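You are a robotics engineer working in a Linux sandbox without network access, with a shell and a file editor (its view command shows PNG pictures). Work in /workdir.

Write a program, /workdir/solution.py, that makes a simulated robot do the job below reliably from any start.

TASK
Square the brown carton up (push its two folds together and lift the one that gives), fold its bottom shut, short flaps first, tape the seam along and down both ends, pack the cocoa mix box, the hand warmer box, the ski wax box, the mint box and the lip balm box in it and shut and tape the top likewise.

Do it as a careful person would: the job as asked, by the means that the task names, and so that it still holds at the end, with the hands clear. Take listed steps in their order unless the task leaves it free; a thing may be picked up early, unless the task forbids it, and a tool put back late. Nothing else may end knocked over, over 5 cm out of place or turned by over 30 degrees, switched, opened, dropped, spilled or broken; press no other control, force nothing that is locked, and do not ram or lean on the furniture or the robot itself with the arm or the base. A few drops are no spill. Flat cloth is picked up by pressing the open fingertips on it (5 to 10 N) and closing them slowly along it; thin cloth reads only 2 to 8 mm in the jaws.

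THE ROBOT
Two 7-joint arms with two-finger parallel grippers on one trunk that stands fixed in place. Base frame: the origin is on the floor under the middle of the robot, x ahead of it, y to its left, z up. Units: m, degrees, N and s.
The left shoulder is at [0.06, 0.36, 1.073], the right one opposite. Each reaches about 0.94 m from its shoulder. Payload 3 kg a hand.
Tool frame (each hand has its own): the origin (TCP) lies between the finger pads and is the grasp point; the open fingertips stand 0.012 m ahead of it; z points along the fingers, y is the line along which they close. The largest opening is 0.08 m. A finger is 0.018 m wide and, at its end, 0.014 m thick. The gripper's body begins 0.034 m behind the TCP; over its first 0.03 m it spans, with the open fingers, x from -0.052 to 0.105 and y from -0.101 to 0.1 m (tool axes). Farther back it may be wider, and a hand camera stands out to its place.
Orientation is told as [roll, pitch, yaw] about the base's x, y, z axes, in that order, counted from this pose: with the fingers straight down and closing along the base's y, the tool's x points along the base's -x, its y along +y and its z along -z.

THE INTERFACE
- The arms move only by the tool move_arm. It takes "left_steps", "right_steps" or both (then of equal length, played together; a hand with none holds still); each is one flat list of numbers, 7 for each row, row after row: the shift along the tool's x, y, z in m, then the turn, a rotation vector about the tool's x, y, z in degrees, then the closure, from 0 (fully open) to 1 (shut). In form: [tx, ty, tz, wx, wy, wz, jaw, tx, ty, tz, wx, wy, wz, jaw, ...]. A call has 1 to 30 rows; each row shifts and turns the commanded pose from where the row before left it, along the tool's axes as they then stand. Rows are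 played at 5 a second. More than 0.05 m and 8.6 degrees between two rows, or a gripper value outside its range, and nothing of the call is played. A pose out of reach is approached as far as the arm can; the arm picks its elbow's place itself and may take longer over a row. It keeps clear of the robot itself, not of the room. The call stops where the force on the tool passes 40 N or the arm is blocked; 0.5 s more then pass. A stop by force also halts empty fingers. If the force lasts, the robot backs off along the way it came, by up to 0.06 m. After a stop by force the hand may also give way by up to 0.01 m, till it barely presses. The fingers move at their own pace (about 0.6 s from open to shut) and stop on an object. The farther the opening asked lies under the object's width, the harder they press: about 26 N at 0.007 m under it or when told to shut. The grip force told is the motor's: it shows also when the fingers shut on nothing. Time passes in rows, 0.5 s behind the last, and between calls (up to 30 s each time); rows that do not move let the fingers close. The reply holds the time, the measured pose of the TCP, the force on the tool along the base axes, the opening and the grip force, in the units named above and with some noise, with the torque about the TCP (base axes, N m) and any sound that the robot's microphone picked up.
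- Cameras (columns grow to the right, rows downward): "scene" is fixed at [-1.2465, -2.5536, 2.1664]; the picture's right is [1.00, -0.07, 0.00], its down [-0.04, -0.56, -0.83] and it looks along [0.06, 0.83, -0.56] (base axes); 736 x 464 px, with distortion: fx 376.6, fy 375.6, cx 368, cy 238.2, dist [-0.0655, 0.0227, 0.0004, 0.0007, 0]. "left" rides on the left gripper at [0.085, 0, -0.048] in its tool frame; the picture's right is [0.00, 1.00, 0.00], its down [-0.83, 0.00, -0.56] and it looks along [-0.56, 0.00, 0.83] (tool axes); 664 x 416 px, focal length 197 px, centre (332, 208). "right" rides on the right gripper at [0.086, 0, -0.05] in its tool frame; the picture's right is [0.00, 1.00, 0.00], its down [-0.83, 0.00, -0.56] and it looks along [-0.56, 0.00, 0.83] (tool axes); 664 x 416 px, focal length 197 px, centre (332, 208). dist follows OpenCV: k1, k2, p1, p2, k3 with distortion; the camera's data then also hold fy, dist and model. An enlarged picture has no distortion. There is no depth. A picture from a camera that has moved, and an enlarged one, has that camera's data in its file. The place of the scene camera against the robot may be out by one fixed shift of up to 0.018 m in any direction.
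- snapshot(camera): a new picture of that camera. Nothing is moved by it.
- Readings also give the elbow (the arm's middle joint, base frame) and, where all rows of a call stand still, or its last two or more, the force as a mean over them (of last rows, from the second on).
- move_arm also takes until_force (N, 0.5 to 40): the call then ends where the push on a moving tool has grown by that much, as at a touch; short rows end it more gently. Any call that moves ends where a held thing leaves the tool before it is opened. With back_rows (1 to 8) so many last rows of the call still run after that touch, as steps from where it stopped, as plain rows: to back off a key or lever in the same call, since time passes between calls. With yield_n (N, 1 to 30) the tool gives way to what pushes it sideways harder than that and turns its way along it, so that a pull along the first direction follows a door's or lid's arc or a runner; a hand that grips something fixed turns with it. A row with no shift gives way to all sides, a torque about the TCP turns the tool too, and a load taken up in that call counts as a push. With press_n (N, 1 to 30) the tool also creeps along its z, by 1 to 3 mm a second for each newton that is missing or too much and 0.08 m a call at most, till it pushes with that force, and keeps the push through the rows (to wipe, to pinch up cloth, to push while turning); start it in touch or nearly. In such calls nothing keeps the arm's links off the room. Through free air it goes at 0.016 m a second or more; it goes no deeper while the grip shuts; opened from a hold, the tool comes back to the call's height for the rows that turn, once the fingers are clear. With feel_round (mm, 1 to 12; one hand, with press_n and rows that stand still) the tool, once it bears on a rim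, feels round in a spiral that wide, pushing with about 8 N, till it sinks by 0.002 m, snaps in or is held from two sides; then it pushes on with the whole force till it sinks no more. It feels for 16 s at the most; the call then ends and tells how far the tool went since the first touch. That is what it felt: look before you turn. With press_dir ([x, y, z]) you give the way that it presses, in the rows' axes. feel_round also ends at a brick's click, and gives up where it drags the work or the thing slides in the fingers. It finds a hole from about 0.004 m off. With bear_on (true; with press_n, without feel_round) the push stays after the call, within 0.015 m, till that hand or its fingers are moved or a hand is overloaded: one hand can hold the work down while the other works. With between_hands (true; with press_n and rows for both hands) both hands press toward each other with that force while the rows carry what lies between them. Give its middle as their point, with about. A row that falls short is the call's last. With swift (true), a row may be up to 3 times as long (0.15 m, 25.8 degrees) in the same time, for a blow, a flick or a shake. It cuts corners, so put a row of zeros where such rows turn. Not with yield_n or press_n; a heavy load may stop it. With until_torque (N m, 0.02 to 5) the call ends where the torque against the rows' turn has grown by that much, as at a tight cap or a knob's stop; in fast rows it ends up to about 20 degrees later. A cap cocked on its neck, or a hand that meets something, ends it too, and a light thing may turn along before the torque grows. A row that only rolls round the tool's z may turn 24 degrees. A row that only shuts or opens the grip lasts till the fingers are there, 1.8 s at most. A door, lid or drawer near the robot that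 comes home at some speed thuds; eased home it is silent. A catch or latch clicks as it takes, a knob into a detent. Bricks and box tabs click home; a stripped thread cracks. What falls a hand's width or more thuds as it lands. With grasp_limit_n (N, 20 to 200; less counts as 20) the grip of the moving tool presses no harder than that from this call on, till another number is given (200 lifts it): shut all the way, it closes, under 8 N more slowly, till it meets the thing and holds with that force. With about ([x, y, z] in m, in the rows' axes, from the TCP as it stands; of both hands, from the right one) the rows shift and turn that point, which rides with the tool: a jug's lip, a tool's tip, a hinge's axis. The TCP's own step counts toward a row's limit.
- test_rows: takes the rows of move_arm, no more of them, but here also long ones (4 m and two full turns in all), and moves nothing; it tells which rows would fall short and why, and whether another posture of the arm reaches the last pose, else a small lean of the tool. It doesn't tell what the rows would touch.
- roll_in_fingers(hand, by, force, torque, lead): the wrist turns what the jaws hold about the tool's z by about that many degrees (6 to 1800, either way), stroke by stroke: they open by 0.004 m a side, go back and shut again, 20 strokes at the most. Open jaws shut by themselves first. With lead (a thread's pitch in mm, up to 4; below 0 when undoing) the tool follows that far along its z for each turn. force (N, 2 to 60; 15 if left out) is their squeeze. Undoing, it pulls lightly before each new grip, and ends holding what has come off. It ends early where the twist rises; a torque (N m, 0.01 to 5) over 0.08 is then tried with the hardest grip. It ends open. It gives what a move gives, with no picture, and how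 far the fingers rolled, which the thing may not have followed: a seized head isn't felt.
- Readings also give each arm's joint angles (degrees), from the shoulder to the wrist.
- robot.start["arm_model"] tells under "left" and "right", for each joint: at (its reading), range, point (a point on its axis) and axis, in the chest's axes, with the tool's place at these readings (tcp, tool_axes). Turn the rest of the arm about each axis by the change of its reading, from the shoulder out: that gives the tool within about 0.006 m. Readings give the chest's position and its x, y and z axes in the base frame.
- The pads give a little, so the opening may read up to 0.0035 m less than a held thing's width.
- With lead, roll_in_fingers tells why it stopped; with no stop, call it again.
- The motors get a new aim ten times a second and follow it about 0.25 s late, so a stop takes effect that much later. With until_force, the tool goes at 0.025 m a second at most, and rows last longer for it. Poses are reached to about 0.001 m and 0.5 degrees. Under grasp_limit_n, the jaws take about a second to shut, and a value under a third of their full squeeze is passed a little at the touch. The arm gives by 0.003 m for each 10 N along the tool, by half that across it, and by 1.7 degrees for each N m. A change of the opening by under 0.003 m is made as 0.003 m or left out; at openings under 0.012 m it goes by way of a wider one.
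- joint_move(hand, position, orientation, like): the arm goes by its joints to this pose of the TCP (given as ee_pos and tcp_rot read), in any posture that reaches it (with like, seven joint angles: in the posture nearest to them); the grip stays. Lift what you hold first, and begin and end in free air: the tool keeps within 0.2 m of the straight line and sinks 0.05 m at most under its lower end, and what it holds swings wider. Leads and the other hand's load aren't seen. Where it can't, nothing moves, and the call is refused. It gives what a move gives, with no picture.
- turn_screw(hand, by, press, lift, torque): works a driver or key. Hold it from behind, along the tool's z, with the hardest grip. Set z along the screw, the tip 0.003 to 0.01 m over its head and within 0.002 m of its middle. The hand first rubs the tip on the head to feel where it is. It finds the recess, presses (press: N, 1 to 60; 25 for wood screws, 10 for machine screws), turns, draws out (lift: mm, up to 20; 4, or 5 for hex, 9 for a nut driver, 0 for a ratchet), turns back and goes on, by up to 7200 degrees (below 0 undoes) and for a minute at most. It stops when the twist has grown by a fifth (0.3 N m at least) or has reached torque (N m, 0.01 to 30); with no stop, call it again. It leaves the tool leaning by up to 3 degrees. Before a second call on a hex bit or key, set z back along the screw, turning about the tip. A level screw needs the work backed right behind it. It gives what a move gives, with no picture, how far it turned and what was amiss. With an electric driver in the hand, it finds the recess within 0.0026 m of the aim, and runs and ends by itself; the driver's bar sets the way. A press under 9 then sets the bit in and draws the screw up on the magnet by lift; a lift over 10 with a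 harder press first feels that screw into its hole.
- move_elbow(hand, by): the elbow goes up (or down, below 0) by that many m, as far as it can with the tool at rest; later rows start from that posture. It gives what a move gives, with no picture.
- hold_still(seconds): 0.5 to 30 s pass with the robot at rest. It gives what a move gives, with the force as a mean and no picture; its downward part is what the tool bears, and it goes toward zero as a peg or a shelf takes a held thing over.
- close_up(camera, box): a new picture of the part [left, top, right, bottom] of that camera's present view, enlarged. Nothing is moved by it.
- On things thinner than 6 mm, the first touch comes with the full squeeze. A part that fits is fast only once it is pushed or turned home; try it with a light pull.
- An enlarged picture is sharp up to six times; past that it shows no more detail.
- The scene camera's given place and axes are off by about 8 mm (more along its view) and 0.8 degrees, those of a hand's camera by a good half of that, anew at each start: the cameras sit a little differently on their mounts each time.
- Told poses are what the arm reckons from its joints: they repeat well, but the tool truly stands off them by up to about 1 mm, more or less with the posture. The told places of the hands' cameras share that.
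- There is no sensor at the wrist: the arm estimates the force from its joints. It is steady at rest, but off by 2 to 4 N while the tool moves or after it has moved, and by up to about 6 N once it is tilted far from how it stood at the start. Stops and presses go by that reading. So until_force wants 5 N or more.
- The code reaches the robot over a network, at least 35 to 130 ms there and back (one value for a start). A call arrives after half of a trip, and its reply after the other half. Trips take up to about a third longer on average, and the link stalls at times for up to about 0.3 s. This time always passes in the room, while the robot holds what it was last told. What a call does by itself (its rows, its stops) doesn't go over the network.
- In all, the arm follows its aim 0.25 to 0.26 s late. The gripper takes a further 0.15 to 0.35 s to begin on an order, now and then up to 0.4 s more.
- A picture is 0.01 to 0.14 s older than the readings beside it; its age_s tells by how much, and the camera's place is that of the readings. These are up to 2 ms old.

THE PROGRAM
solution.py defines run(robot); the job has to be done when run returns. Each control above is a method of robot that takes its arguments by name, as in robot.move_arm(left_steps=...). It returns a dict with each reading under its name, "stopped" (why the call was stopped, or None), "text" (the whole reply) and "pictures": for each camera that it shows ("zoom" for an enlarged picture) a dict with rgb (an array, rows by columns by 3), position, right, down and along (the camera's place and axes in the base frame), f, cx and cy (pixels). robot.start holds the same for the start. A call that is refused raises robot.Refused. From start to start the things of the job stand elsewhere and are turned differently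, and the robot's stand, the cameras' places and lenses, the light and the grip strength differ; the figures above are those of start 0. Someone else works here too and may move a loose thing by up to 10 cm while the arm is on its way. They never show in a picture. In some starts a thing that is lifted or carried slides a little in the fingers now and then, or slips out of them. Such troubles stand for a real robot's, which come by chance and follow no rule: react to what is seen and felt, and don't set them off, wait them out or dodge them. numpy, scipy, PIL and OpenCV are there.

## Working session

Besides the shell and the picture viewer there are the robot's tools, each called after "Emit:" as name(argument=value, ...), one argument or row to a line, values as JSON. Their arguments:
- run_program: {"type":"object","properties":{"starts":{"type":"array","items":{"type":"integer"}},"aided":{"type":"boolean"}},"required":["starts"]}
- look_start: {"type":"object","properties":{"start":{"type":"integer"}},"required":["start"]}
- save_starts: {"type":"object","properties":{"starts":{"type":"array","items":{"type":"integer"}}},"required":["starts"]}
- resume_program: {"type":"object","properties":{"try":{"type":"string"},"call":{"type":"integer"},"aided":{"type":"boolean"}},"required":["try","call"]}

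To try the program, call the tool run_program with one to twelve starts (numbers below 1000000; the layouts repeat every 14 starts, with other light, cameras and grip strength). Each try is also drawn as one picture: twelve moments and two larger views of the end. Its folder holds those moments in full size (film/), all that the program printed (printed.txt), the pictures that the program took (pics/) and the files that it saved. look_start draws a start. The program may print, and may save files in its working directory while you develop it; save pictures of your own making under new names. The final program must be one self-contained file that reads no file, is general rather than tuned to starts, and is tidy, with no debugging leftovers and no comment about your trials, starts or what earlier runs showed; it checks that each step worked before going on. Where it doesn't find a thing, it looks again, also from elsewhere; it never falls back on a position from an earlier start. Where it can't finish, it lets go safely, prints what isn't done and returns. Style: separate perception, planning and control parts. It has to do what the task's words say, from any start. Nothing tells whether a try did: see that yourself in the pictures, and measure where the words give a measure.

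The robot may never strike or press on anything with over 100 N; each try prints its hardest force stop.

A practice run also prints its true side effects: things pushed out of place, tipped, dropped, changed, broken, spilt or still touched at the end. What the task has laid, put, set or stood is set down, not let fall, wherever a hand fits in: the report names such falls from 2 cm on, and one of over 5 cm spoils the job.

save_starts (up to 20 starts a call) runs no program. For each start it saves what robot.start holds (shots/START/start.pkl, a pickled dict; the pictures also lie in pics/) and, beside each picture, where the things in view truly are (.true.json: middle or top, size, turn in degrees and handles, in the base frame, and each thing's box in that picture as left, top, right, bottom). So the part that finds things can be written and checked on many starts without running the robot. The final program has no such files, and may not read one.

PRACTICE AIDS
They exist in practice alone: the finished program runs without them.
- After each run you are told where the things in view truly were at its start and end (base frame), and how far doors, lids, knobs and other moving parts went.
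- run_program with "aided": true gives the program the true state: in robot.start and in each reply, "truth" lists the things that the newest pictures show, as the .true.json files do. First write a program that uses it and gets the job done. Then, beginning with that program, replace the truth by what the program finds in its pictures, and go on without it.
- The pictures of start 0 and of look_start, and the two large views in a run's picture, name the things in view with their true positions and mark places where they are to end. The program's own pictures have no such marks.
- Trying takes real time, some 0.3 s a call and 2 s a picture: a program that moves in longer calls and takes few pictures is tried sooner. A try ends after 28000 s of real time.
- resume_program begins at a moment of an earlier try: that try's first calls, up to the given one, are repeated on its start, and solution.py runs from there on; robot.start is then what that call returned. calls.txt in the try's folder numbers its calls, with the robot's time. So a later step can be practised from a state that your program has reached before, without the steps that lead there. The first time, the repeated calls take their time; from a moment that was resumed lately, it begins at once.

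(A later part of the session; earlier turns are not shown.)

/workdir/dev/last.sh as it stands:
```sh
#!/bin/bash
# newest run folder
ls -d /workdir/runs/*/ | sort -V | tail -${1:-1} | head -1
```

Emit:
run_program(
  starts=[0,6,9],
  aided=true,
)

```text
start 0: the program ran to its end; ended at 584 s after 264 calls; force stops 0; side effects: none; picture: runs/050_start0/film.png
truly, at the start (base frame, m): cocoa mix box middle [0.782, 0.184, 0.758], turned -2.0 degrees; brown carton inside top [0.693, 0.007, 0.818], turned -111.0 degrees; hand warmer box middle [0.761, 0.281, 0.758], turned 7.0 degrees; ski wax box middle [0.648, 0.172, 0.754], turned 171.0 degrees; mint box middle [0.682, -0.379, 0.752], turned -148.0 degrees; lip balm box middle [0.856, -0.367, 0.751], turned 16.0 degrees; brown carton back bottom flap middle [0.597, -0.116, 0.751], turned to 0.0 degrees (shut 90.0, open 0.0); brown carton back wall middle [0.68, -0.149, 0.751], turned to 178.0 degrees (shut 90.0, open 0.0); brown carton left bottom flap middle [0.668, 0.054, 0.748], turned to 0.0 degrees (shut 90.0, open 0.0); brown carton front bottom flap middle [0.652, 0.023, 0.742], turned to 0.0 degrees (shut 90.0, open 0.0); brown carton back top flap middle [0.762, -0.181, 0.751], turned to 0.0 degrees (shut 90.0, open 0.0); brown carton left wall middle [0.747, 0.023, 0.748], turned to 2.0 degrees (shut 90.0, open 0.0)
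truly, at the end (base frame, m): brown carton middle [0.676, 0.011, 0.792], turned -15.0 degrees; cocoa mix box middle [0.693, -0.086, 0.765], turned -168.0 degrees; hand warmer box middle [0.694, -0.086, 0.801], turned 11.0 degrees; ski wax box middle [0.684, 0.15, 0.762], turned 154.0 degrees; mint box middle [0.682, -0.361, 0.752], turned -148.0 degrees; lip balm box middle [0.816, -0.329, 0.751], turned 16.0 degrees; brown carton front top flap middle [0.686, 0.046, 0.854], turned to -72.7 degrees (shut 90.0, open 0.0); brown carton left top flap middle [0.551, -0.036, 0.877], turned to 0.1 degrees (shut 90.0, open 0.0); brown carton right top flap middle [0.767, -0.093, 0.877], turned to 0.0 degrees (shut 90.0, open 0.0); brown carton left wall middle [0.551, -0.035, 0.792], turned to 87.8 degrees (shut 90.0, open 0.0); brown carton front bottom flap middle [0.666, -0.026, 0.742], turned to 90.1 degrees (shut 90.0, open 0.0); brown carton left bottom flap middle [0.588, -0.044, 0.746], turned to 89.8 degrees (shut 90.0, open 0.0); brown carton right wall middle [0.767, -0.093, 0.792], turned to 87.8 degrees (shut 90.0, open 0.0); brown carton back wall middle [0.642, -0.139, 0.792], turned to 92.2 degrees (shut 90.0, open 0.0); brown carton back bottom flap middle [0.652, -0.102, 0.742], turned to 90.1 degrees (shut 90.0, open 0.0); brown carton back top flap middle [0.633, -0.175, 0.853], turned to -74.1 degrees (shut 90.0, open 0.0)
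truly, parts that move: brown carton back bottom flap turns from 90 (shut) to 0 (open) degrees: 0 at the start, -123 to 90.3 on the way, 90.1 at the end; brown carton back wall turns from 90 (shut) to 0 (open) degrees: 178 at the start, 45 to 178 on the way, 92.2 at the end; brown carton left bottom flap turns from 90 (shut) to 0 (open) degrees: 0 at the start, 0 to 101.3 on the way, 89.8 at the end; brown carton front bottom flap turns from 90 (shut) to 0 (open) degrees: 0 at the start, -122.4 to 90.4 on the way, 90.1 at the end; brown carton back top flap turns from 90 (shut) to 0 (open) degrees: 0 at the start, -123.9 to 3.3 on the way, -74.1 at the end; brown carton left wall turns from 90 (shut) to 0 (open) degrees: 2 at the start, 2 to 135 on the way, 87.8 at the end; brown carton left top flap turns from 90 (shut) to 0 (open) degrees: 0 at the start, 0 to 0.1 on the way, 0.1 at the end; brown carton right bottom flap turns from 90 (shut) to 0 (open) degrees: -0 at the start, -0 to 102 on the way, 89.8 at the end
Could not pack the ski wax box: stopped in row 12 (left hand): the held thing left the tool; the commanded pose is now the measured one.
Not done: pack the ski wax box; pack the mint box; pack the lip balm box; fold the short top flaps; fold the long top flaps; tape the top.

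start 6: the program ran to its end; ended at 51 s after 31 calls; force stops 1, the hardest at 40 N; side effects: parcel balm is still touched; picture: runs/050_start6/film.png
truly, at the start (base frame, m): cocoa mix box middle [0.863, 0.242, 0.758], turned 4.0 degrees; brown carton inside top [0.669, 0.093, 0.818], turned -106.0 degrees; hand warmer box middle [0.724, 0.287, 0.758], turned 5.0 degrees; ski wax box middle [0.594, 0.288, 0.754], turned 97.0 degrees; mint box middle [0.751, -0.291, 0.752], turned 48.0 degrees; lip balm box middle [0.892, -0.193, 0.751], turned -94.0 degrees; brown carton back wall middle [0.67, -0.064, 0.751], turned to 178.0 degrees (shut 90.0, open 0.0); brown carton back top flap middle [0.756, -0.088, 0.751], turned to 0.0 degrees (shut 90.0, open 0.0); brown carton back bottom flap middle [0.585, -0.039, 0.751], turned to 0.0 degrees (shut 90.0, open 0.0); brown carton left bottom flap middle [0.641, 0.138, 0.748], turned to 0.0 degrees (shut 90.0, open 0.0); brown carton front top flap middle [0.798, 0.056, 0.742], turned to 0.0 degrees (shut 90.0, open 0.0); red tape gun middle [0.711, -0.431, 0.769], turned 6.0 degrees; brown carton left wall middle [0.722, 0.114, 0.748], turned to 2.0 degrees (shut 90.0, open 0.0); brown carton front bottom flap middle [0.627, 0.105, 0.742], turned to 0.0 degrees (shut 90.0, open 0.0); brown carton left top flap middle [0.804, 0.09, 0.748], turned to 0.0 degrees (shut 90.0, open 0.0); leaflet middle [1.055, -0.1, 0.873], turned -92.0 degrees
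truly, at the end (base frame, m): brown carton middle [0.712, 0.08, 0.742], turned -106.0 degrees; cocoa mix box middle [0.863, 0.242, 0.758], turned 4.0 degrees; brown carton inside top [0.669, 0.093, 0.818], turned -106.0 degrees; hand warmer box middle [0.724, 0.287, 0.758], turned 5.0 degrees; ski wax box middle [0.594, 0.288, 0.754], turned 97.0 degrees; mint box middle [0.751, -0.291, 0.752], turned 48.0 degrees; lip balm box middle [0.874, -0.194, 0.751], turned -128.0 degrees; brown carton back top flap middle [0.756, -0.088, 0.751], turned to 0.0 degrees (shut 90.0, open 0.0); leaflet middle [1.055, -0.1, 0.873], turned -92.0 degrees; brown carton back wall middle [0.67, -0.064, 0.751], turned to 178.0 degrees (shut 90.0, open 0.0); brown carton front top flap middle [0.798, 0.056, 0.742], turned to 0.0 degrees (shut 90.0, open 0.0); red tape gun middle [0.711, -0.431, 0.769], turned 6.0 degrees; brown carton left top flap middle [0.804, 0.09, 0.748], turned to 0.0 degrees (shut 90.0, open 0.0); brown carton back bottom flap middle [0.585, -0.039, 0.751], turned to 0.0 degrees (shut 90.0, open 0.0); brown carton left wall middle [0.722, 0.114, 0.748], turned to 2.0 degrees (shut 90.0, open 0.0); brown carton left bottom flap middle [0.641, 0.138, 0.748], turned to 0.0 degrees (shut 90.0, open 0.0)
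truly, parts that move: brown carton back wall turns from 90 (shut) to 0 (open) degrees: 178 at the start, 178 to 178 on the way, 178 at the end; brown carton back top flap turns from 90 (shut) to 0 (open) degrees: 0 at the start, 0 to 0 on the way, 0 at the end; brown carton back bottom flap turns from 90 (shut) to 0 (open) degrees: 0 at the start, 0 to 0 on the way, 0 at the end; brown carton left bottom flap turns from 90 (shut) to 0 (open) degrees: 0 at the start, 0 to 0 on the way, 0 at the end; brown carton front top flap turns from 90 (shut) to 0 (open) degrees: 0 at the start, 0 to 0 on the way, 0 at the end; brown carton left wall turns from 90 (shut) to 0 (open) degrees: 2 at the start, 2 to 2 on the way, 2 at the end; brown carton front bottom flap turns from 90 (shut) to 0 (open) degrees: 0 at the start, 0 to 0 on the way, 0 at the end; brown carton left top flap turns from 90 (shut) to 0 (open) degrees: 0 at the start, 0 to 0 on the way, 0 at the end
Could not make room for the carton: stopped in row 3 (right hand): the force on the tool passed its limit at 40 N (the readings are from after the stop); the commanded pose is now the measured one.
Not done: make room for the carton; square the carton up; stand the carton bottom up; spread the long bottom flaps; fold the short bottom flaps; fold the long bottom flaps; tape the bottom; tip the carton on its end; stand the carton upright; spread the long top flaps; pack the cocoa mix box; pack the hand warmer box; pack the ski wax box; pack the mint box; pack the lip balm box; fold the short top flaps; fold the long top flaps; tape the top.

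start 9: the program ran to its end; ended at 49 s after 30 calls; force stops 1, the hardest at 40 N; side effects: parcel cocoa is still touched; picture: runs/050_start9/film.png
truly, at the start (base frame, m): cocoa mix box middle [0.899, 0.164, 0.758], turned 90.0 degrees; brown carton inside top [0.672, 0.02, 0.818], turned -93.0 degrees; hand warmer box middle [0.608, 0.223, 0.758], turned -82.0 degrees; ski wax box middle [0.784, 0.203, 0.754], turned -53.0 degrees; mint box middle [0.71, -0.298, 0.752], turned 3.0 degrees; lip balm box middle [0.838, -0.31, 0.751], turned 138.0 degrees; brown carton back bottom flap middle [0.62, -0.128, 0.751], turned to 0.0 degrees (shut 90.0, open 0.0); brown carton back wall middle [0.709, -0.133, 0.751], turned to 178.0 degrees (shut 90.0, open 0.0); brown carton left bottom flap middle [0.634, 0.057, 0.748], turned to 0.0 degrees (shut 90.0, open 0.0); brown carton front bottom flap middle [0.628, 0.022, 0.742], turned to 0.0 degrees (shut 90.0, open 0.0); brown carton back top flap middle [0.797, -0.137, 0.751], turned to 0.0 degrees (shut 90.0, open 0.0); brown carton left wall middle [0.719, 0.052, 0.748], turned to 2.0 degrees (shut 90.0, open 0.0); red tape gun middle [0.716, -0.469, 0.769], turned 11.0 degrees; brown carton left top flap middle [0.803, 0.048, 0.748], turned to 0.0 degrees (shut 90.0, open 0.0); brown carton front top flap middle [0.805, 0.012, 0.742], turned to 0.0 degrees (shut 90.0, open 0.0)
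truly, at the end (base frame, m): cocoa mix box middle [0.859, 0.236, 0.758], turned 73.0 degrees; brown carton inside top [0.672, 0.02, 0.818], turned -93.0 degrees; hand warmer box middle [0.608, 0.223, 0.758], turned -82.0 degrees; ski wax box middle [0.777, 0.208, 0.754], turned -52.0 degrees; mint box middle [0.71, -0.298, 0.752], turned 3.0 degrees; lip balm box middle [0.838, -0.31, 0.751], turned 138.0 degrees; brown carton left top flap middle [0.803, 0.048, 0.748], turned to 0.0 degrees (shut 90.0, open 0.0); brown carton front top flap middle [0.805, 0.012, 0.742], turned to 0.0 degrees (shut 90.0, open 0.0); brown carton left wall middle [0.719, 0.052, 0.748], turned to 2.0 degrees (shut 90.0, open 0.0); leaflet middle [1.056, 0.024, 0.873], turned -92.0 degrees; brown carton left bottom flap middle [0.634, 0.057, 0.748], turned to 0.0 degrees (shut 90.0, open 0.0); brown carton front bottom flap middle [0.628, 0.022, 0.742], turned to 0.0 degrees (shut 90.0, open 0.0); red tape gun middle [0.716, -0.469, 0.769], turned 11.0 degrees; brown carton back top flap middle [0.797, -0.137, 0.751], turned to 0.0 degrees (shut 90.0, open 0.0); brown carton back wall middle [0.709, -0.133, 0.751], turned to 178.0 degrees (shut 90.0, open 0.0); brown carton right bottom flap middle [0.622, -0.163, 0.744], turned to -0.0 degrees (shut 90.0, open 0.0)
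truly, parts that move: brown carton back bottom flap turns from 90 (shut) to 0 (open) degrees: 0 at the start, 0 to 0 on the way, 0 at the end; brown carton back wall turns from 90 (shut) to 0 (open) degrees: 178 at the start, 178 to 178 on the way, 178 at the end; brown carton left bottom flap turns from 90 (shut) to 0 (open) degrees: 0 at the start, 0 to 0 on the way, 0 at the end; brown carton front bottom flap turns from 90 (shut) to 0 (open) degrees: 0 at the start, 0 to 0 on the way, 0 at the end; brown carton back top flap turns from 90 (shut) to 0 (open) degrees: 0 at the start, 0 to 0 on the way, 0 at the end; brown carton left wall turns from 90 (shut) to 0 (open) degrees: 2 at the start, 2 to 2 on the way, 2 at the end; brown carton left top flap turns from 90 (shut) to 0 (open) degrees: 0 at the start, 0 to 0 on the way, 0 at the end; brown carton front top flap turns from 90 (shut) to 0 (open) degrees: 0 at the start, 0 to 0 on the way, 0 at the end
Could not make room for the carton: stopped in row 4 (left hand): the force on the tool passed its limit at 40 N (the readings are from after the stop); the commanded pose is now the measured one.
Not done: make room for the carton; square the carton up; stand the carton bottom up; spread the long bottom flaps; fold the short bottom flaps; fold the long bottom flaps; tape the bottom; tip the carton on its end; stand the carton upright; spread the long top flaps; pack the cocoa mix box; pack the hand warmer box; pack the ski wax box; pack the mint box; pack the lip balm box; fold the short top flaps; fold the long top flaps; tape the top.
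```

```bash
cd /workdir; for k in 3 2 1; do R=$(dev/last.sh $k); echo $R; grep -E "^==|TROUBLE|END|MOVED|leant|tilted|rms|Error|stopped|heard: .*(thud|snap)|reach" ${R}log.txt | grep -v "as much as was asked" | cut -c1-220; done
```

```text
/workdir/runs/050_start0/
== find the things (call 0, t 0)
== make room for the carton (call 16, t 24.1)
== square the carton up (call 48, t 89.9)
   see carton: lying[697,-101,740] yaw-21.2 skew-9.6 [1,1,1,0,0,0,1,0]  MOVED 0.024 0
== stand the carton bottom up (call 63, t 137.2)
== spread the long bottom flaps (call 77, t 164.1)
== fold the short bottom flaps (call 88, t 189.9)
== fold the long bottom flaps (call 99, t 218.2)
== tape the bottom (call 116, t 274.5)
  165 t378.4 lay_strip>guide r[460,10,1026]F[-5,1,-3]w22 l wall88 [680,10,866]164/90 heard: snap
== tip the carton on its end (call 184, t 422.8)
== stand the carton upright (call 198, t 451.7)
== spread the long top flaps (call 212, t 480.3)
== pack the cocoa mix box (call 223, t 506.5)
   see packed: cocoa mix box[694,-85,765] yaw11.0 tilt0  MOVED 0.006 0
== pack the hand warmer box (call 240, t 541.3)
== pack the ski wax box (call 256, t 568.6)
  264 t584.3 approach>travel l[668,121,968]F[0,1,2]w37 fT-73 l wall88 [676,11,792]-15/90 heard: thud stopped in row 12 (left hand): the held thing left the tool; the commanded pose is now the measured one
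TROUBLE pack the ski wax box stopped in row 12 (left hand): the held thing left the tool; the commanded pose is now the measured one
END call 264 t 584.3 real 720 cpu 16
/workdir/runs/050_start6/
== find the things (call 0, t 0)
== make room for the carton (call 16, t 20.4)
  31 t50.9 make_room>slide r[880,-192,776]F[0,-1,0]w4  [712,80,742]-106/0 stops so far: 1, the hardest at 40 N stopped in row 3 (right hand): the force on the tool passed its limit at 40 N (the readings are from after th
TROUBLE make room for the carton stopped in row 3 (right hand): the force on the tool passed its limit at 40 N (the readings are from after the stop); the commanded pose is now the measured one
END call 31 t 50.9 real 48 cpu 6
/workdir/runs/050_start9/
== find the things (call 0, t 0)
== make room for the carton (call 16, t 19.8)
   see box: cocoa mix box[859,236,758] yaw73.0 tilt0  MOVED 0.048 13
  30 t48.6 make_room>slide l[864,237,790]F[-1,-1,0]w57  stops so far: 1, the hardest at 40 N stopped in row 4 (left hand): the force on the tool passed its limit at 40 N (the readings are from after the stop); the comman
TROUBLE make room for the carton stopped in row 4 (left hand): the force on the tool passed its limit at 40 N (the readings are from after the stop); the commanded pose is now the measured one
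END call 30 t 48.6 real 47 cpu 6
```

```bash
cd /workdir; for s in 6 9; do tail -16 runs/050_start$s/log.txt | cut -c1-200; done; R=runs/050_start0; sed -n '/== make room/,/== square/p' $R/log.txt | cut -c1-130 | grep -v "park\|approach"; sed -n '/== tape the bottom/,/== tip/p' $R/log.txt | cut -c1-150 | tail -n +14;  tail -12 $R/log.txt | cut -c1-200
```

```text
  18 t33.0 approach>travel r[893,-192,846]F[1,0,-1]w32  [712,80,742]-106/0
   see box: lip balm box[892,-193,751] yaw-94.0 tilt0 
  20 t34.1 slide>approach r[893,-192,846]F[0,0,-1]w32  [712,80,742]-106/0
  21 t35.7 make_room>slide r[893,-192,787]F[0,0,-1]w32  [712,80,742]-106/0
  22 t37.0 make_room>slide r[894,-192,776]F[-2,0,8]w32  [712,80,742]-106/0
  23 t41.8 make_room>slide r[873,-194,857]F[-1,2,1]w32  [712,80,742]-106/0
   see box: lip balm box[874,-194,751] yaw-128.0 tilt0 
  25 t43.1 park>travel l[560,280,1079]F[-1,-1,1]w80  [712,80,742]-106/0
  26 t46.0 approach>travel r[880,-192,846]F[-1,1,-1]w0  [712,80,742]-106/0
   see box: lip balm box[874,-194,751] yaw-128.0 tilt0 
  28 t46.9 slide>approach r[880,-192,846]F[-1,1,-1]w0  [712,80,742]-106/0
  29 t48.5 make_room>slide r[879,-192,786]F[0,0,0]w0  [712,80,742]-106/0
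  30 t49.8 make_room>slide r[880,-192,776]F[-3,0,7]w0  [712,80,742]-106/0
  31 t50.9 make_room>slide r[880,-192,776]F[0,-1,0]w4  [712,80,742]-106/0 stops so far: 1, the hardest at 40 N stopped in row 3 (right hand): the force on the tool passed its limit at 40 N (the readin
TROUBLE make room for the carton stopped in row 3 (right hand): the force on the tool passed its limit at 40 N (the readings are from after the stop); the commanded pose is now the measured one
END call 31 t 50.9 real 48 cpu 6
  17 t28.4 park>travel r[560,-400,1079]F[1,1,1]w80  [717,17,742]-93/0
  18 t31.6 approach>travel l[901,165,860]F[0,-1,0]w57  [717,17,742]-93/0
   see box: cocoa mix box[899,164,758] yaw90.0 tilt0 
  20 t32.7 slide>approach l[901,165,860]F[0,-2,0]w57 
  21 t34.4 make_room>slide l[901,165,799]F[0,0,1]w57 
  22 t35.7 make_room>slide l[902,164,790]F[-3,0,8]w57 
  23 t40.7 make_room>slide l[860,284,870]F[-1,0,1]w57 
   see box: cocoa mix box[859,236,758] yaw73.0 tilt0  MOVED 0.048 13
  25 t42.0 park>travel r[560,-400,1079]F[0,-1,0]w80  [717,17,742]-93/0
  26 t44.5 approach>travel l[865,238,860]F[-1,0,0]w57  [717,17,742]-93/0
   see box: cocoa mix box[859,236,758] yaw73.0 tilt0 
  28 t45.4 slide>approach l[865,237,860]F[0,0,0]w57 
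  29 t47.0 make_room>slide l[864,237,800]F[0,-1,0]w57 
  30 t48.6 make_room>slide l[864,237,790]F[-1,-1,0]w57  stops so far: 1, the hardest at 40 N stopped in row 4 (left hand): the force on the tool passed its limit at 40 N (the readings are from after t
TROUBLE make room for the carton stopped in row 4 (left hand): the force on the tool passed its limit at 40 N (the readings are from after the stop); the commanded pose is now the measured one
END call 30 t 48.6 real 47 cpu 6
== make room for the carton (call 16, t 24.1)
   see box: lip balm box[856,-367,751] yaw16.0 tilt0 
  21 t40.8 make_room>slide r[860,-371,786]F[-2,1,0]w32  [734,-9,742]-111/0
  22 t42.3 make_room>slide r[860,-370,776]F[-5,3,9]w32  [734,-9,742]-111/0
  23 t45.9 make_room>slide r[819,-330,855]F[0,0,-1]w32  [734,-9,742]-111/0
   see box: lip balm box[816,-329,751] yaw16.0 tilt0 
   see box: cocoa mix box[782,184,758] yaw-2.0 tilt0 
  29 t56.1 make_room>slide l[783,183,799]F[-1,-1,3]w57  [734,-9,742]-111/0
  30 t57.6 make_room>slide l[783,183,788]F[-2,1,10]w57  [734,-9,742]-111/0
  31 t60.8 make_room>slide l[823,183,868]F[-1,0,1]w57  [734,-9,742]-111/0
   see box: cocoa mix box[819,182,758] yaw-2.0 tilt0 
   see box: mint box[682,-379,752] yaw-148.0 tilt0 
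  37 t70.3 make_room>slide r[682,-380,786]F[-1,0,0]w32  [734,-9,742]-111/0
  38 t71.8 make_room>slide r[682,-379,776]F[-5,1,8]w32  [734,-9,742]-111/0
  39 t74.7 make_room>slide r[682,-360,856]F[0,1,-4]w32  [734,-9,742]-111/0
   see box: mint box[682,-361,752] yaw-148.0 tilt0 
   see box: ski wax box[648,172,754] yaw171.0 tilt0 
  45 t84.8 make_room>slide l[650,173,791]F[2,-1,4]w47  [734,-9,742]-111/0
  46 t86.2 make_room>slide l[650,173,780]F[-3,0,15]w47  [734,-9,742]-111/0
  47 t89.9 make_room>slide l[649,173,860]F[1,-1,2]w47  [734,-9,742]-111/0
   see box: ski wax box[649,171,754] yaw-161.0 tilt0 
== square the carton up (call 48, t 89.9)
  130 t300.8 take_gun>grip r[702,-536,756]F[1,0,0]w22 bB86 fB87 [679,11,866]164/90
  131 t302.2 tape>take_gun r[702,-535,815]F[-2,1,-5]w22 bB87 fB87 [679,11,866]164/90
  132 t303.5 exp_tape>tape l[583,-42,934]F[-2,3,20]w54  [679,10,866]164/90
  133 t308.6 lay_strip>travel r[714,-326,1189]F[0,-3,-8]w22  [679,10,866]164/90
  134 t311.7 lay_strip>guide r[870,-112,1169]F[-2,-1,-6]w22 bT2 [679,10,866]164/90
   see held: tape gun[798,-100,999] yaw157.4 tilt89  moved[2,-1,-4] [0,1,0]
  136 t316.3 lay_strip>guide r[858,-106,1032]F[-2,0,-5]w22 bT2 [679,10,866]164/90
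  137 t317.7 lay_strip>press r[856,-106,1032]F[0,0,-7]w22 bT2 [679,10,866]164/90
  138 t319.2 lay_strip>press r[854,-105,1032]F[-2,-4,-6]w22 bT2 [679,10,866]164/90
  139 t320.6 lay_strip>press r[852,-104,1032]F[-1,0,-7]w22 bT2 [679,10,866]164/90
  140 t322.1 lay_strip>press r[850,-104,1032]F[0,-1,-5]w22 bT2 [679,10,866]164/90
  141 t323.5 lay_strip>press r[848,-103,1032]F[0,-1,-5]w22 l wall88 [679,10,866]164/90
  142 t324.9 lay_strip>press r[847,-103,1032]F[1,-1,-7]w22 l wall88 [679,10,866]164/90
  143 t326.4 lay_strip>press r[846,-103,1032]F[3,-2,-8]w22 l wall88 [679,10,866]164/90
  144 t328.0 lay_strip>guide r[843,-102,1042]F[5,-1,-9]w22 bT2 [679,10,866]164/90
  145 t334.6 lay_strip>guide r[769,-81,1121]F[1,-2,-6]w22 bT2 [679,10,866]164/90 heard: rip, rip
  146 t335.5 lay_strip>guide r[765,-79,1123]F[1,-2,-6]w22 bT2 [679,10,866]164/90
  147 t336.9 lay_strip>press r[765,-80,1121]F[-1,-1,-7]w22 bT2 [679,10,866]164/90
  148 t338.4 lay_strip>press r[765,-80,1120]F[-2,-3,-5]w22 bT2 [679,10,866]164/90
  149 t339.8 lay_strip>press r[765,-79,1118]F[-2,-2,-6]w22 bT2 [679,10,866]164/90
  150 t341.2 lay_strip>press r[766,-80,1117]F[-1,-2,-5]w22 bT2 [679,10,866]164/90
  151 t342.7 lay_strip>press r[765,-79,1116]F[-2,0,-6]w22 bT2 [679,10,866]164/90
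  152 t344.1 lay_strip>press r[765,-79,1115]F[0,0,0]w22 bT2 [679,10,866]164/90 heard: rip
  153 t345.5 lay_strip>press r[766,-79,1115]F[-2,0,2]w22 bT2 [679,10,866]164/90
  154 t349.8 lay_strip>guide r[667,-51,1114]F[0,-2,2]w22 bT2 [679,10,866]164/90 heard: rip, rip, rip
  155 t351.6 tape>lay_strip l[575,-38,973]F[0,0,0]w55 l wall88 [679,11,866]164/90
  156 t355.5 tape>lay_strip l[674,1,950]F[0,2,2]w0 l wall88 [679,11,866]164/90
  157 t357.1 tape>lay_strip l[674,1,935]F[-3,2,17]w0 l wall88 [679,11,866]164/90
  158 t363.7 lay_strip>guide r[471,6,1089]F[0,-2,-1]w22 l wall88 [679,11,866]164/90 heard: rip, rip, rip, rip
  159 t367.8 lay_strip>guide r[391,30,1017]F[-1,-2,-6]w22 l wall88 [679,11,866]164/90
  160 t369.2 lay_strip>press r[393,30,1016]F[0,-1,-6]w22 l wall88 [679,11,866]164/90
  161 t370.6 lay_strip>press r[394,28,1017]F[0,0,-6]w22 l wall88 [679,11,866]164/90
  162 t372.0 lay_strip>press r[397,28,1017]F[-3,1,-7]w22 l wall88 [679,11,866]164/90
  163 t373.5 lay_strip>press r[398,28,1017]F[-6,0,-7]w22 l wall88 [679,10,866]164/90 heard: rip
  164 t376.4 lay_strip>guide r[399,28,971]F[-5,0,-6]w22 l wall88 [679,10,866]164/90 heard: rip
  165 t378.4 lay_strip>guide r[460,10,1026]F[-5,1,-3]w22 l wall88 [680,10,866]164/90 heard: snap
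  166 t381.9 lay_strip>guide r[426,19,1153]F[-1,-1,-6]w22 l wall88 [680,11,866]164/90
  167 t386.1 lay_strip>guide r[716,-326,1191]F[-2,0,-6]w22 l wall88 [680,11,866]164/90
  168 t388.2 tape>lay_strip l[683,29,1014]F[0,-1,0]w0 l wall88 [680,13,866]164/90
  169 t393.4 put_gun_back>travel r[699,-536,806]F[0,0,-6]w22 l wall88 [680,13,866]164/90
   see held: tape gun[883,-550,817] yaw5.9 tilt1  moved[0,1,0] [0,0,0]
  171 t395.2 tape>put_gun_back r[698,-536,771]F[-1,1,-4]w22 l wall88 [680,13,866]164/90
  172 t398.2 tape>put_gun_back r[699,-537,756]F[-2,2,-3]w22 l wall88 [680,13,866]164/90 stopped in row 12 (right hand): the force on the tool changed 
  173 t399.4 put_gun_back>grip r[699,-537,756]F[-2,1,-1]w48 l wall88 [680,13,866]164/90
  174 t401.3 tape>put_gun_back r[698,-536,835]F[-2,2,-2]w48 l wall88 [680,13,866]164/90
   see gun: tape gun[883,-550,769] yaw6.0 tilt0 
  176 t405.2 see_carton>travel l[608,115,1090]F[1,0,2]w80 r[565,-222,1092]F[0,0,0]w80 l wall88 [680,13,866]164/90
   see carton: standing[656,-60,740] yaw-16.0 skew-2.2 [90,90,91,91,2,2,1,0] 
  179 t407.6 park>travel l[560,281,1080]F[1,-1,2]w80 l wall88 [680,13,866]164/90
  180 t413.7 exp_tape>travel r[753,-88,998]F[-1,2,-2]w80 l wall88 [680,13,866]164/90
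  182 t419.7 park>travel r[558,-399,1081]F[-1,3,-3]w80  [680,13,866]164/90
  183 t422.8 exp_tape>travel l[522,-21,995]F[-2,1,2]w80  [680,13,866]164/90
== tip the carton on its end (call 184, t 422.8)
   see packed: hand warmer box[694,-86,801] yaw11.0 tilt0 
== pack the ski wax box (call 256, t 568.6)
  257 t571.5 park>travel r[560,-400,1080]F[0,2,0]w80 bT-74 fT-73 [679,12,792]-16/90
  258 t574.8 approach>travel l[677,182,836]F[2,1,4]w67 fT-73 l wall88 [679,12,792]-16/90
   see box: ski wax box[649,171,754] yaw19.0 tilt0 
  260 t575.8 pack>approach l[677,182,836]F[2,0,3]w67 fT-73 l wall88 [679,12,792]-16/90
  261 t577.8 pack l[677,182,766]F[1,-2,4]w67 fT-73 l wall88 [679,12,792]-16/90
  262 t579.5 pack>grip l[677,182,766]F[-1,-2,7]w44 fT-73 l wall88 [679,12,792]-16/90
  263 t581.1 pack l[678,182,816]F[0,0,3]w44 fT-73 l wall88 [679,12,792]-16/90
  264 t584.3 approach>travel l[668,121,968]F[0,1,2]w37 fT-73 l wall88 [676,11,792]-15/90 heard: thud stopped in row 12 (left hand): the held thing left the tool; the commanded pose is now the measured
TROUBLE pack the ski wax box stopped in row 12 (left hand): the held thing left the tool; the commanded pose is now the measured one
END call 264 t 584.3 real 720 cpu 16
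```

```bash
cd /workdir; ls; wc -l src/*; cat src/1_geometry.py src/2_shapes.py src/3_perception.py
```

```text
__pycache__
dev
pics
runs
shots
solution.py
src
start0
v
  141 src/1_geometry.py
  155 src/2_shapes.py
   12 src/3_perception.py
  478 src/4_planning.py
   97 src/5_control.py
  382 src/6_job.py
 1265 total
"""Erects a flat carton, tapes its bottom, packs five boxes in it and tapes its top.

Parts: geometry, the shapes of the things, perception, planning, control, and the job that
ties them together. Units are metres, degrees, newtons and seconds.
"""

from dataclasses import dataclass, field, replace
from functools import cached_property, lru_cache
from itertools import product

import cv2
import numpy as np
from scipy.spatial.transform import Rotation


# ======================================================================================
# Geometry
# ======================================================================================

X, Y, Z = np.eye(3)
DOWN = np.diag([-1.0, 1.0, -1.0])  # a tool with its fingers down, closing along y
SIDE = {"left": 1, "right": -1}
CUBE = np.array(list(product((-0.5, 0.5), repeat=3)))


class Trouble(Exception):
    """A step did not go as planned."""


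def sin(angle):
    return np.sin(np.radians(angle))


def cos(angle):
    return np.cos(np.radians(angle))


def unit(vector):
    return vector / np.linalg.norm(vector)


def bearing(vector):
    return np.degrees(np.arctan2(vector[1], vector[0]))


def nearest(angle, centre, period=360):
    """The angle that equals the given one but for whole periods and lies nearest centre."""
    return centre + (angle - centre + period / 2) % period - period / 2


def turn(vector):
    """The matrix of a rotation vector."""
    return cv2.Rodrigues(np.radians(np.asarray(vector, float)))[0]


def turn_vector(matrix):
    return Rotation.from_matrix(matrix).as_rotvec(degrees=True)


def tool(yaw=0.0, pitch=0.0, roll=0.0):
    """A hand's orientation. With a positive pitch its camera sinks and its fingers lead."""
    return turn(yaw * Z) @ turn(-pitch * Y) @ turn(roll * X) @ DOWN


def swing_and_twist(orientation):
    """A hand's orientation as a tilt from straight down and a turn about its fingers."""
    axis = np.cross(-Z, orientation[:, 2])
    length = np.linalg.norm(axis)
    swing = axis / max(length, 1e-9) * bearing((-orientation[2, 2], length))
    return swing, bearing((turn(-swing) @ orientation @ DOWN)[:, 0])


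class Pose:
    """A place p and an orientation R; for a hand also the gap of its jaws (None: as it is)."""

    def __init__(self, p=(0, 0, 0), R=np.eye(3), gap=None):
        self.p, self.R, self.gap = np.array(p, float), R, gap

    def __matmul__(self, other):
        if isinstance(other, Pose):
            return Pose(self.p + self.R @ other.p, self.R @ other.R, other.gap)
        return self.p + np.asarray(other) @ self.R.T

    def __add__(self, shift):
        return Pose(self.p + shift, self.R, self.gap)

    @property
    def yaw(self):
        return bearing(self.R[:, 0])

    def inverse(self):
        return Pose(-self.p @ self.R, self.R.T)

    def with_gap(self, gap):
        return Pose(self.p, self.R, gap)

    def toward(self, goal, share):
        return Pose(self.p + share * (goal.p - self.p),
                    self.R @ turn(share * turn_vector(self.R.T @ goal.R)),
                    self.gap if goal.gap is None else goal.gap)

    def apart(self, other):
        """The distance and the angle to another pose."""
        return np.linalg.norm(other.p - self.p), np.linalg.norm(turn_vector(self.R.T @ other.R))


def level(x=0.0, y=0.0, z=0.0, yaw=0.0):
    return Pose((x, y, z), turn(yaw * Z))


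class Block:
    """A cuboid, given by the pose of its middle and its size."""

    def __init__(self, pose, size):
        self.pose, self.size = pose, np.array(size, float)

    @classmethod
    def spanning(cls, *ranges):
        return cls(Pose(np.mean(ranges, axis=1)), np.ptp(ranges, axis=1))

    def placed(self, frame):
        return Block(frame @ self.pose, self.size)

    def corners(self):
        return self.pose @ (CUBE * self.size)

    def surface(self, spacing=0.008):
        axes = [np.linspace(-0.5, 0.5, int(np.ceil(s / spacing)) + 1) for s in self.size]
        grid = np.stack(np.meshgrid(*axes), axis=-1).reshape(-1, 3)
        return self.pose @ (grid[np.abs(grid).max(axis=1) > 0.499] * self.size)

    def distance(self, points):
        """From each point to the block; negative inside it."""
        beyond = np.abs((points - self.pose.p) @ self.pose.R) - self.size / 2
        return np.linalg.norm(np.maximum(beyond, 0), axis=1) + np.minimum(beyond.max(axis=1), 0)


def clearance(points, blocks):
    return min((block.distance(points).min() for block in blocks), default=np.inf)


# ======================================================================================
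# Shapes: the hand and the things of the job
# ======================================================================================

FULL_GAP = 0.08
TIP = 0.012  # the fingertips stand this far ahead of the TCP
FINGER_HALF = 0.009

CARD = 0.004
INNER_LENGTH, INNER_WIDTH = 0.2195, 0.1505
LONG_HINGE, SHORT_HINGE = 0.0505, 0.047  # from the carton's middle, along its tube
FLAP = 0.076
FLAT_SKEW = 88.0
LEFT, RIGHT, FAR, NEAR = range(4)  # the flaps of the upper end of a standing carton
LONG_FLAPS, SHORT_FLAPS = [LEFT, RIGHT], [FAR, NEAR]

GOODS = {  # in packing order
    "cocoa mix box": ("blue", (0.105, 0.052, 0.036)),
    "hand warmer box": ("orange", (0.100, 0.052, 0.036)),
    "ski wax box": ("yellow", (0.095, 0.045, 0.028)),
    "mint box": ("green", (0.080, 0.046, 0.024)),
    "lip balm box": ("red", (0.075, 0.040, 0.022)),
}

GUN_AXIS_HEIGHT = 0.029  # of the gun's middle plane when it lies on the table
ROLLER_RADIUS = 0.012
ROLL_CENTRE, ROLL_RADIUS, ROLL_WIDTH = np.array([-0.106, 0.0595, 0]), 0.0535, 0.048
HANDLE = Block.spanning((-0.295, -0.163), (0.0215, 0.0435), (-0.015, 0.015))
GUN_HEAD = Block.spanning((-0.165, 0.012), (-0.012, 0.113), (-0.029, 0.029))


def finger_points(gap):
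    """Points along the edges of both fingers, in the tool frame."""
    points = []
    for back in np.linspace(0, 0.046, 13):
        thickness = np.interp(back, [0.015, 0.032], [0.0145, 0.0265])
        half = FINGER_HALF + back / 30
        points += [(x * half, y * (gap / 2 + outer), TIP - back)
                   for x, y, outer in product((-1, 1), (-1, 1), (0, thickness))]
    return np.array(points)


@lru_cache(maxsize=None)
def palm_points():
    """Points on the hand's body, rear block, camera and wrist, in the tool frame."""
    blocks = [(Block.spanning((-0.02, 0.02), (-0.102, 0.102), (-0.1, -0.034)), 0.011),
              (Block.spanning((-0.055, -0.02), (-0.016, 0.016), (-0.083, -0.047)), 0.012),
              (Block(Pose((0.0935, 0, -0.0688), turn(-25 * Y)), (0.028, 0.044, 0.025)), 0.012),
              (Block.spanning((0.02, 0.08), (-0.016, 0.016), (-0.09, -0.064)), 0.016),
              (Block.spanning((-0.05, 0.05), (-0.055, 0.055), (-0.26, -0.11)), 0.04)]
    return np.vstack([block.surface(spacing) for block, spacing in blocks])


def hand_points(pose):
    return pose @ np.vstack([finger_points(pose.gap), palm_points()])


@dataclass(frozen=True)
class Box:
    """One of the goods. Its pose is that of its middle, with x along its length."""
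    name: str
    pose: Pose

    @property
    def size(self):
        return np.array(GOODS[self.name][1])

    def blocks(self):
        return [Block(self.pose, self.size)]

    def parts(self):
        return [(GOODS[self.name][0], self.blocks()[0].corners())]


@dataclass(frozen=True)
class Gun:
    """The tape gun. Its pose is that of its roller, with x pointing away from the handle."""
    pose: Pose
    name = "tape gun"

    def blocks(self):
        return [HANDLE.placed(self.pose), GUN_HEAD.placed(self.pose)]

    def parts(self):
        roll = [ROLL_CENTRE + (ROLL_RADIUS * cos(a), ROLL_RADIUS * sin(a), z * ROLL_WIDTH)
                for a in range(0, 360, 12) for z in (-0.5, 0.5)]
        return [("roll", self.pose @ roll), ("red", self.pose @ HANDLE.corners())]


@dataclass(frozen=True)
class Carton:
    """The carton. Its pose lies on the table under its middle, x pointing off the robot.

    It is "flat", "lying" on a short wall with its tube along x, or "standing" with its long
    walls along x. Flaps are 0 in line with their wall and 90 when shut; the first four are
    those of the upper (or farther) end.
    """
    pose: Pose
    stance: str
    skew: float = 0.0
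    flaps: np.ndarray = field(default_factory=lambda: np.zeros(8))
    name = "carton"

    @cached_property
    def _panels(self):
        """The long walls, the short walls and the flaps, about the middle."""
        leaning = turn(self.skew * X) @ Z
        long, short, tube = {"flat": (Y, leaning, X), "lying": (leaning, Y, X),
                             "standing": (X, turn(self.skew * Z) @ Y, Z)}[self.stance]
        pairs = ((long, INNER_LENGTH, short, INNER_WIDTH, LONG_HINGE),
                 (short, INNER_WIDTH, long, INNER_LENGTH, SHORT_HINGE))
        walls, flaps = [], [None] * 8
        for index, (pair, side) in enumerate(product(pairs, (1, -1))):
            run, length, other, spacing, hinge = pair
            out = side * unit(other - run * (other @ run))
            middle = side * other * spacing / 2 + out * CARD / 2
            walls.append(Block(Pose(middle, np.column_stack([run, out, tube])),
                               (length, CARD, 2 * hinge)))
            for number, end in ((index, tube), (index + 4, -tube)):
                along = end * cos(self.flaps[number]) - out * sin(self.flaps[number])
                axes = np.column_stack([run, np.cross(along, run), along])
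                flaps[number] = Block(Pose(middle + end * hinge + along * FLAP / 2, axes),
                                      (length - CARD, CARD, FLAP))
        return walls + flaps

    @cached_property
    def middle(self):
        return self.pose + Z * -min(panel.corners()[:, 2].min() for panel in self._panels)

    def blocks(self):
        return [panel.placed(self.middle) for panel in self._panels]

    def parts(self):
        return [("brown", block.corners()) for block in self.blocks()]

    def bent(self, numbers, angles):
        flaps = self.flaps.copy()
        flaps[numbers] = angles
        return replace(self, flaps=flaps)


@dataclass
class Scene:
    """What is known of the table and of the things on it."""
    table: float
    carton: Carton
    gun: Gun
    loose: dict  # the boxes on the table, by name
    packed: dict = field(default_factory=dict)

    def blocks(self, without=()):
        things = [self.carton, self.gun, *self.loose.values(), *self.packed.values()]
        return [b for thing in things if thing.name not in without for b in thing.blocks()]


# ======================================================================================
# Perception
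# ======================================================================================

class Eyes:
    def __init__(self, robot):
        self.robot = robot

    def look(self, *hands):
        return [self.robot.snapshot(camera=hand)["pictures"][hand] for hand in hands]
```

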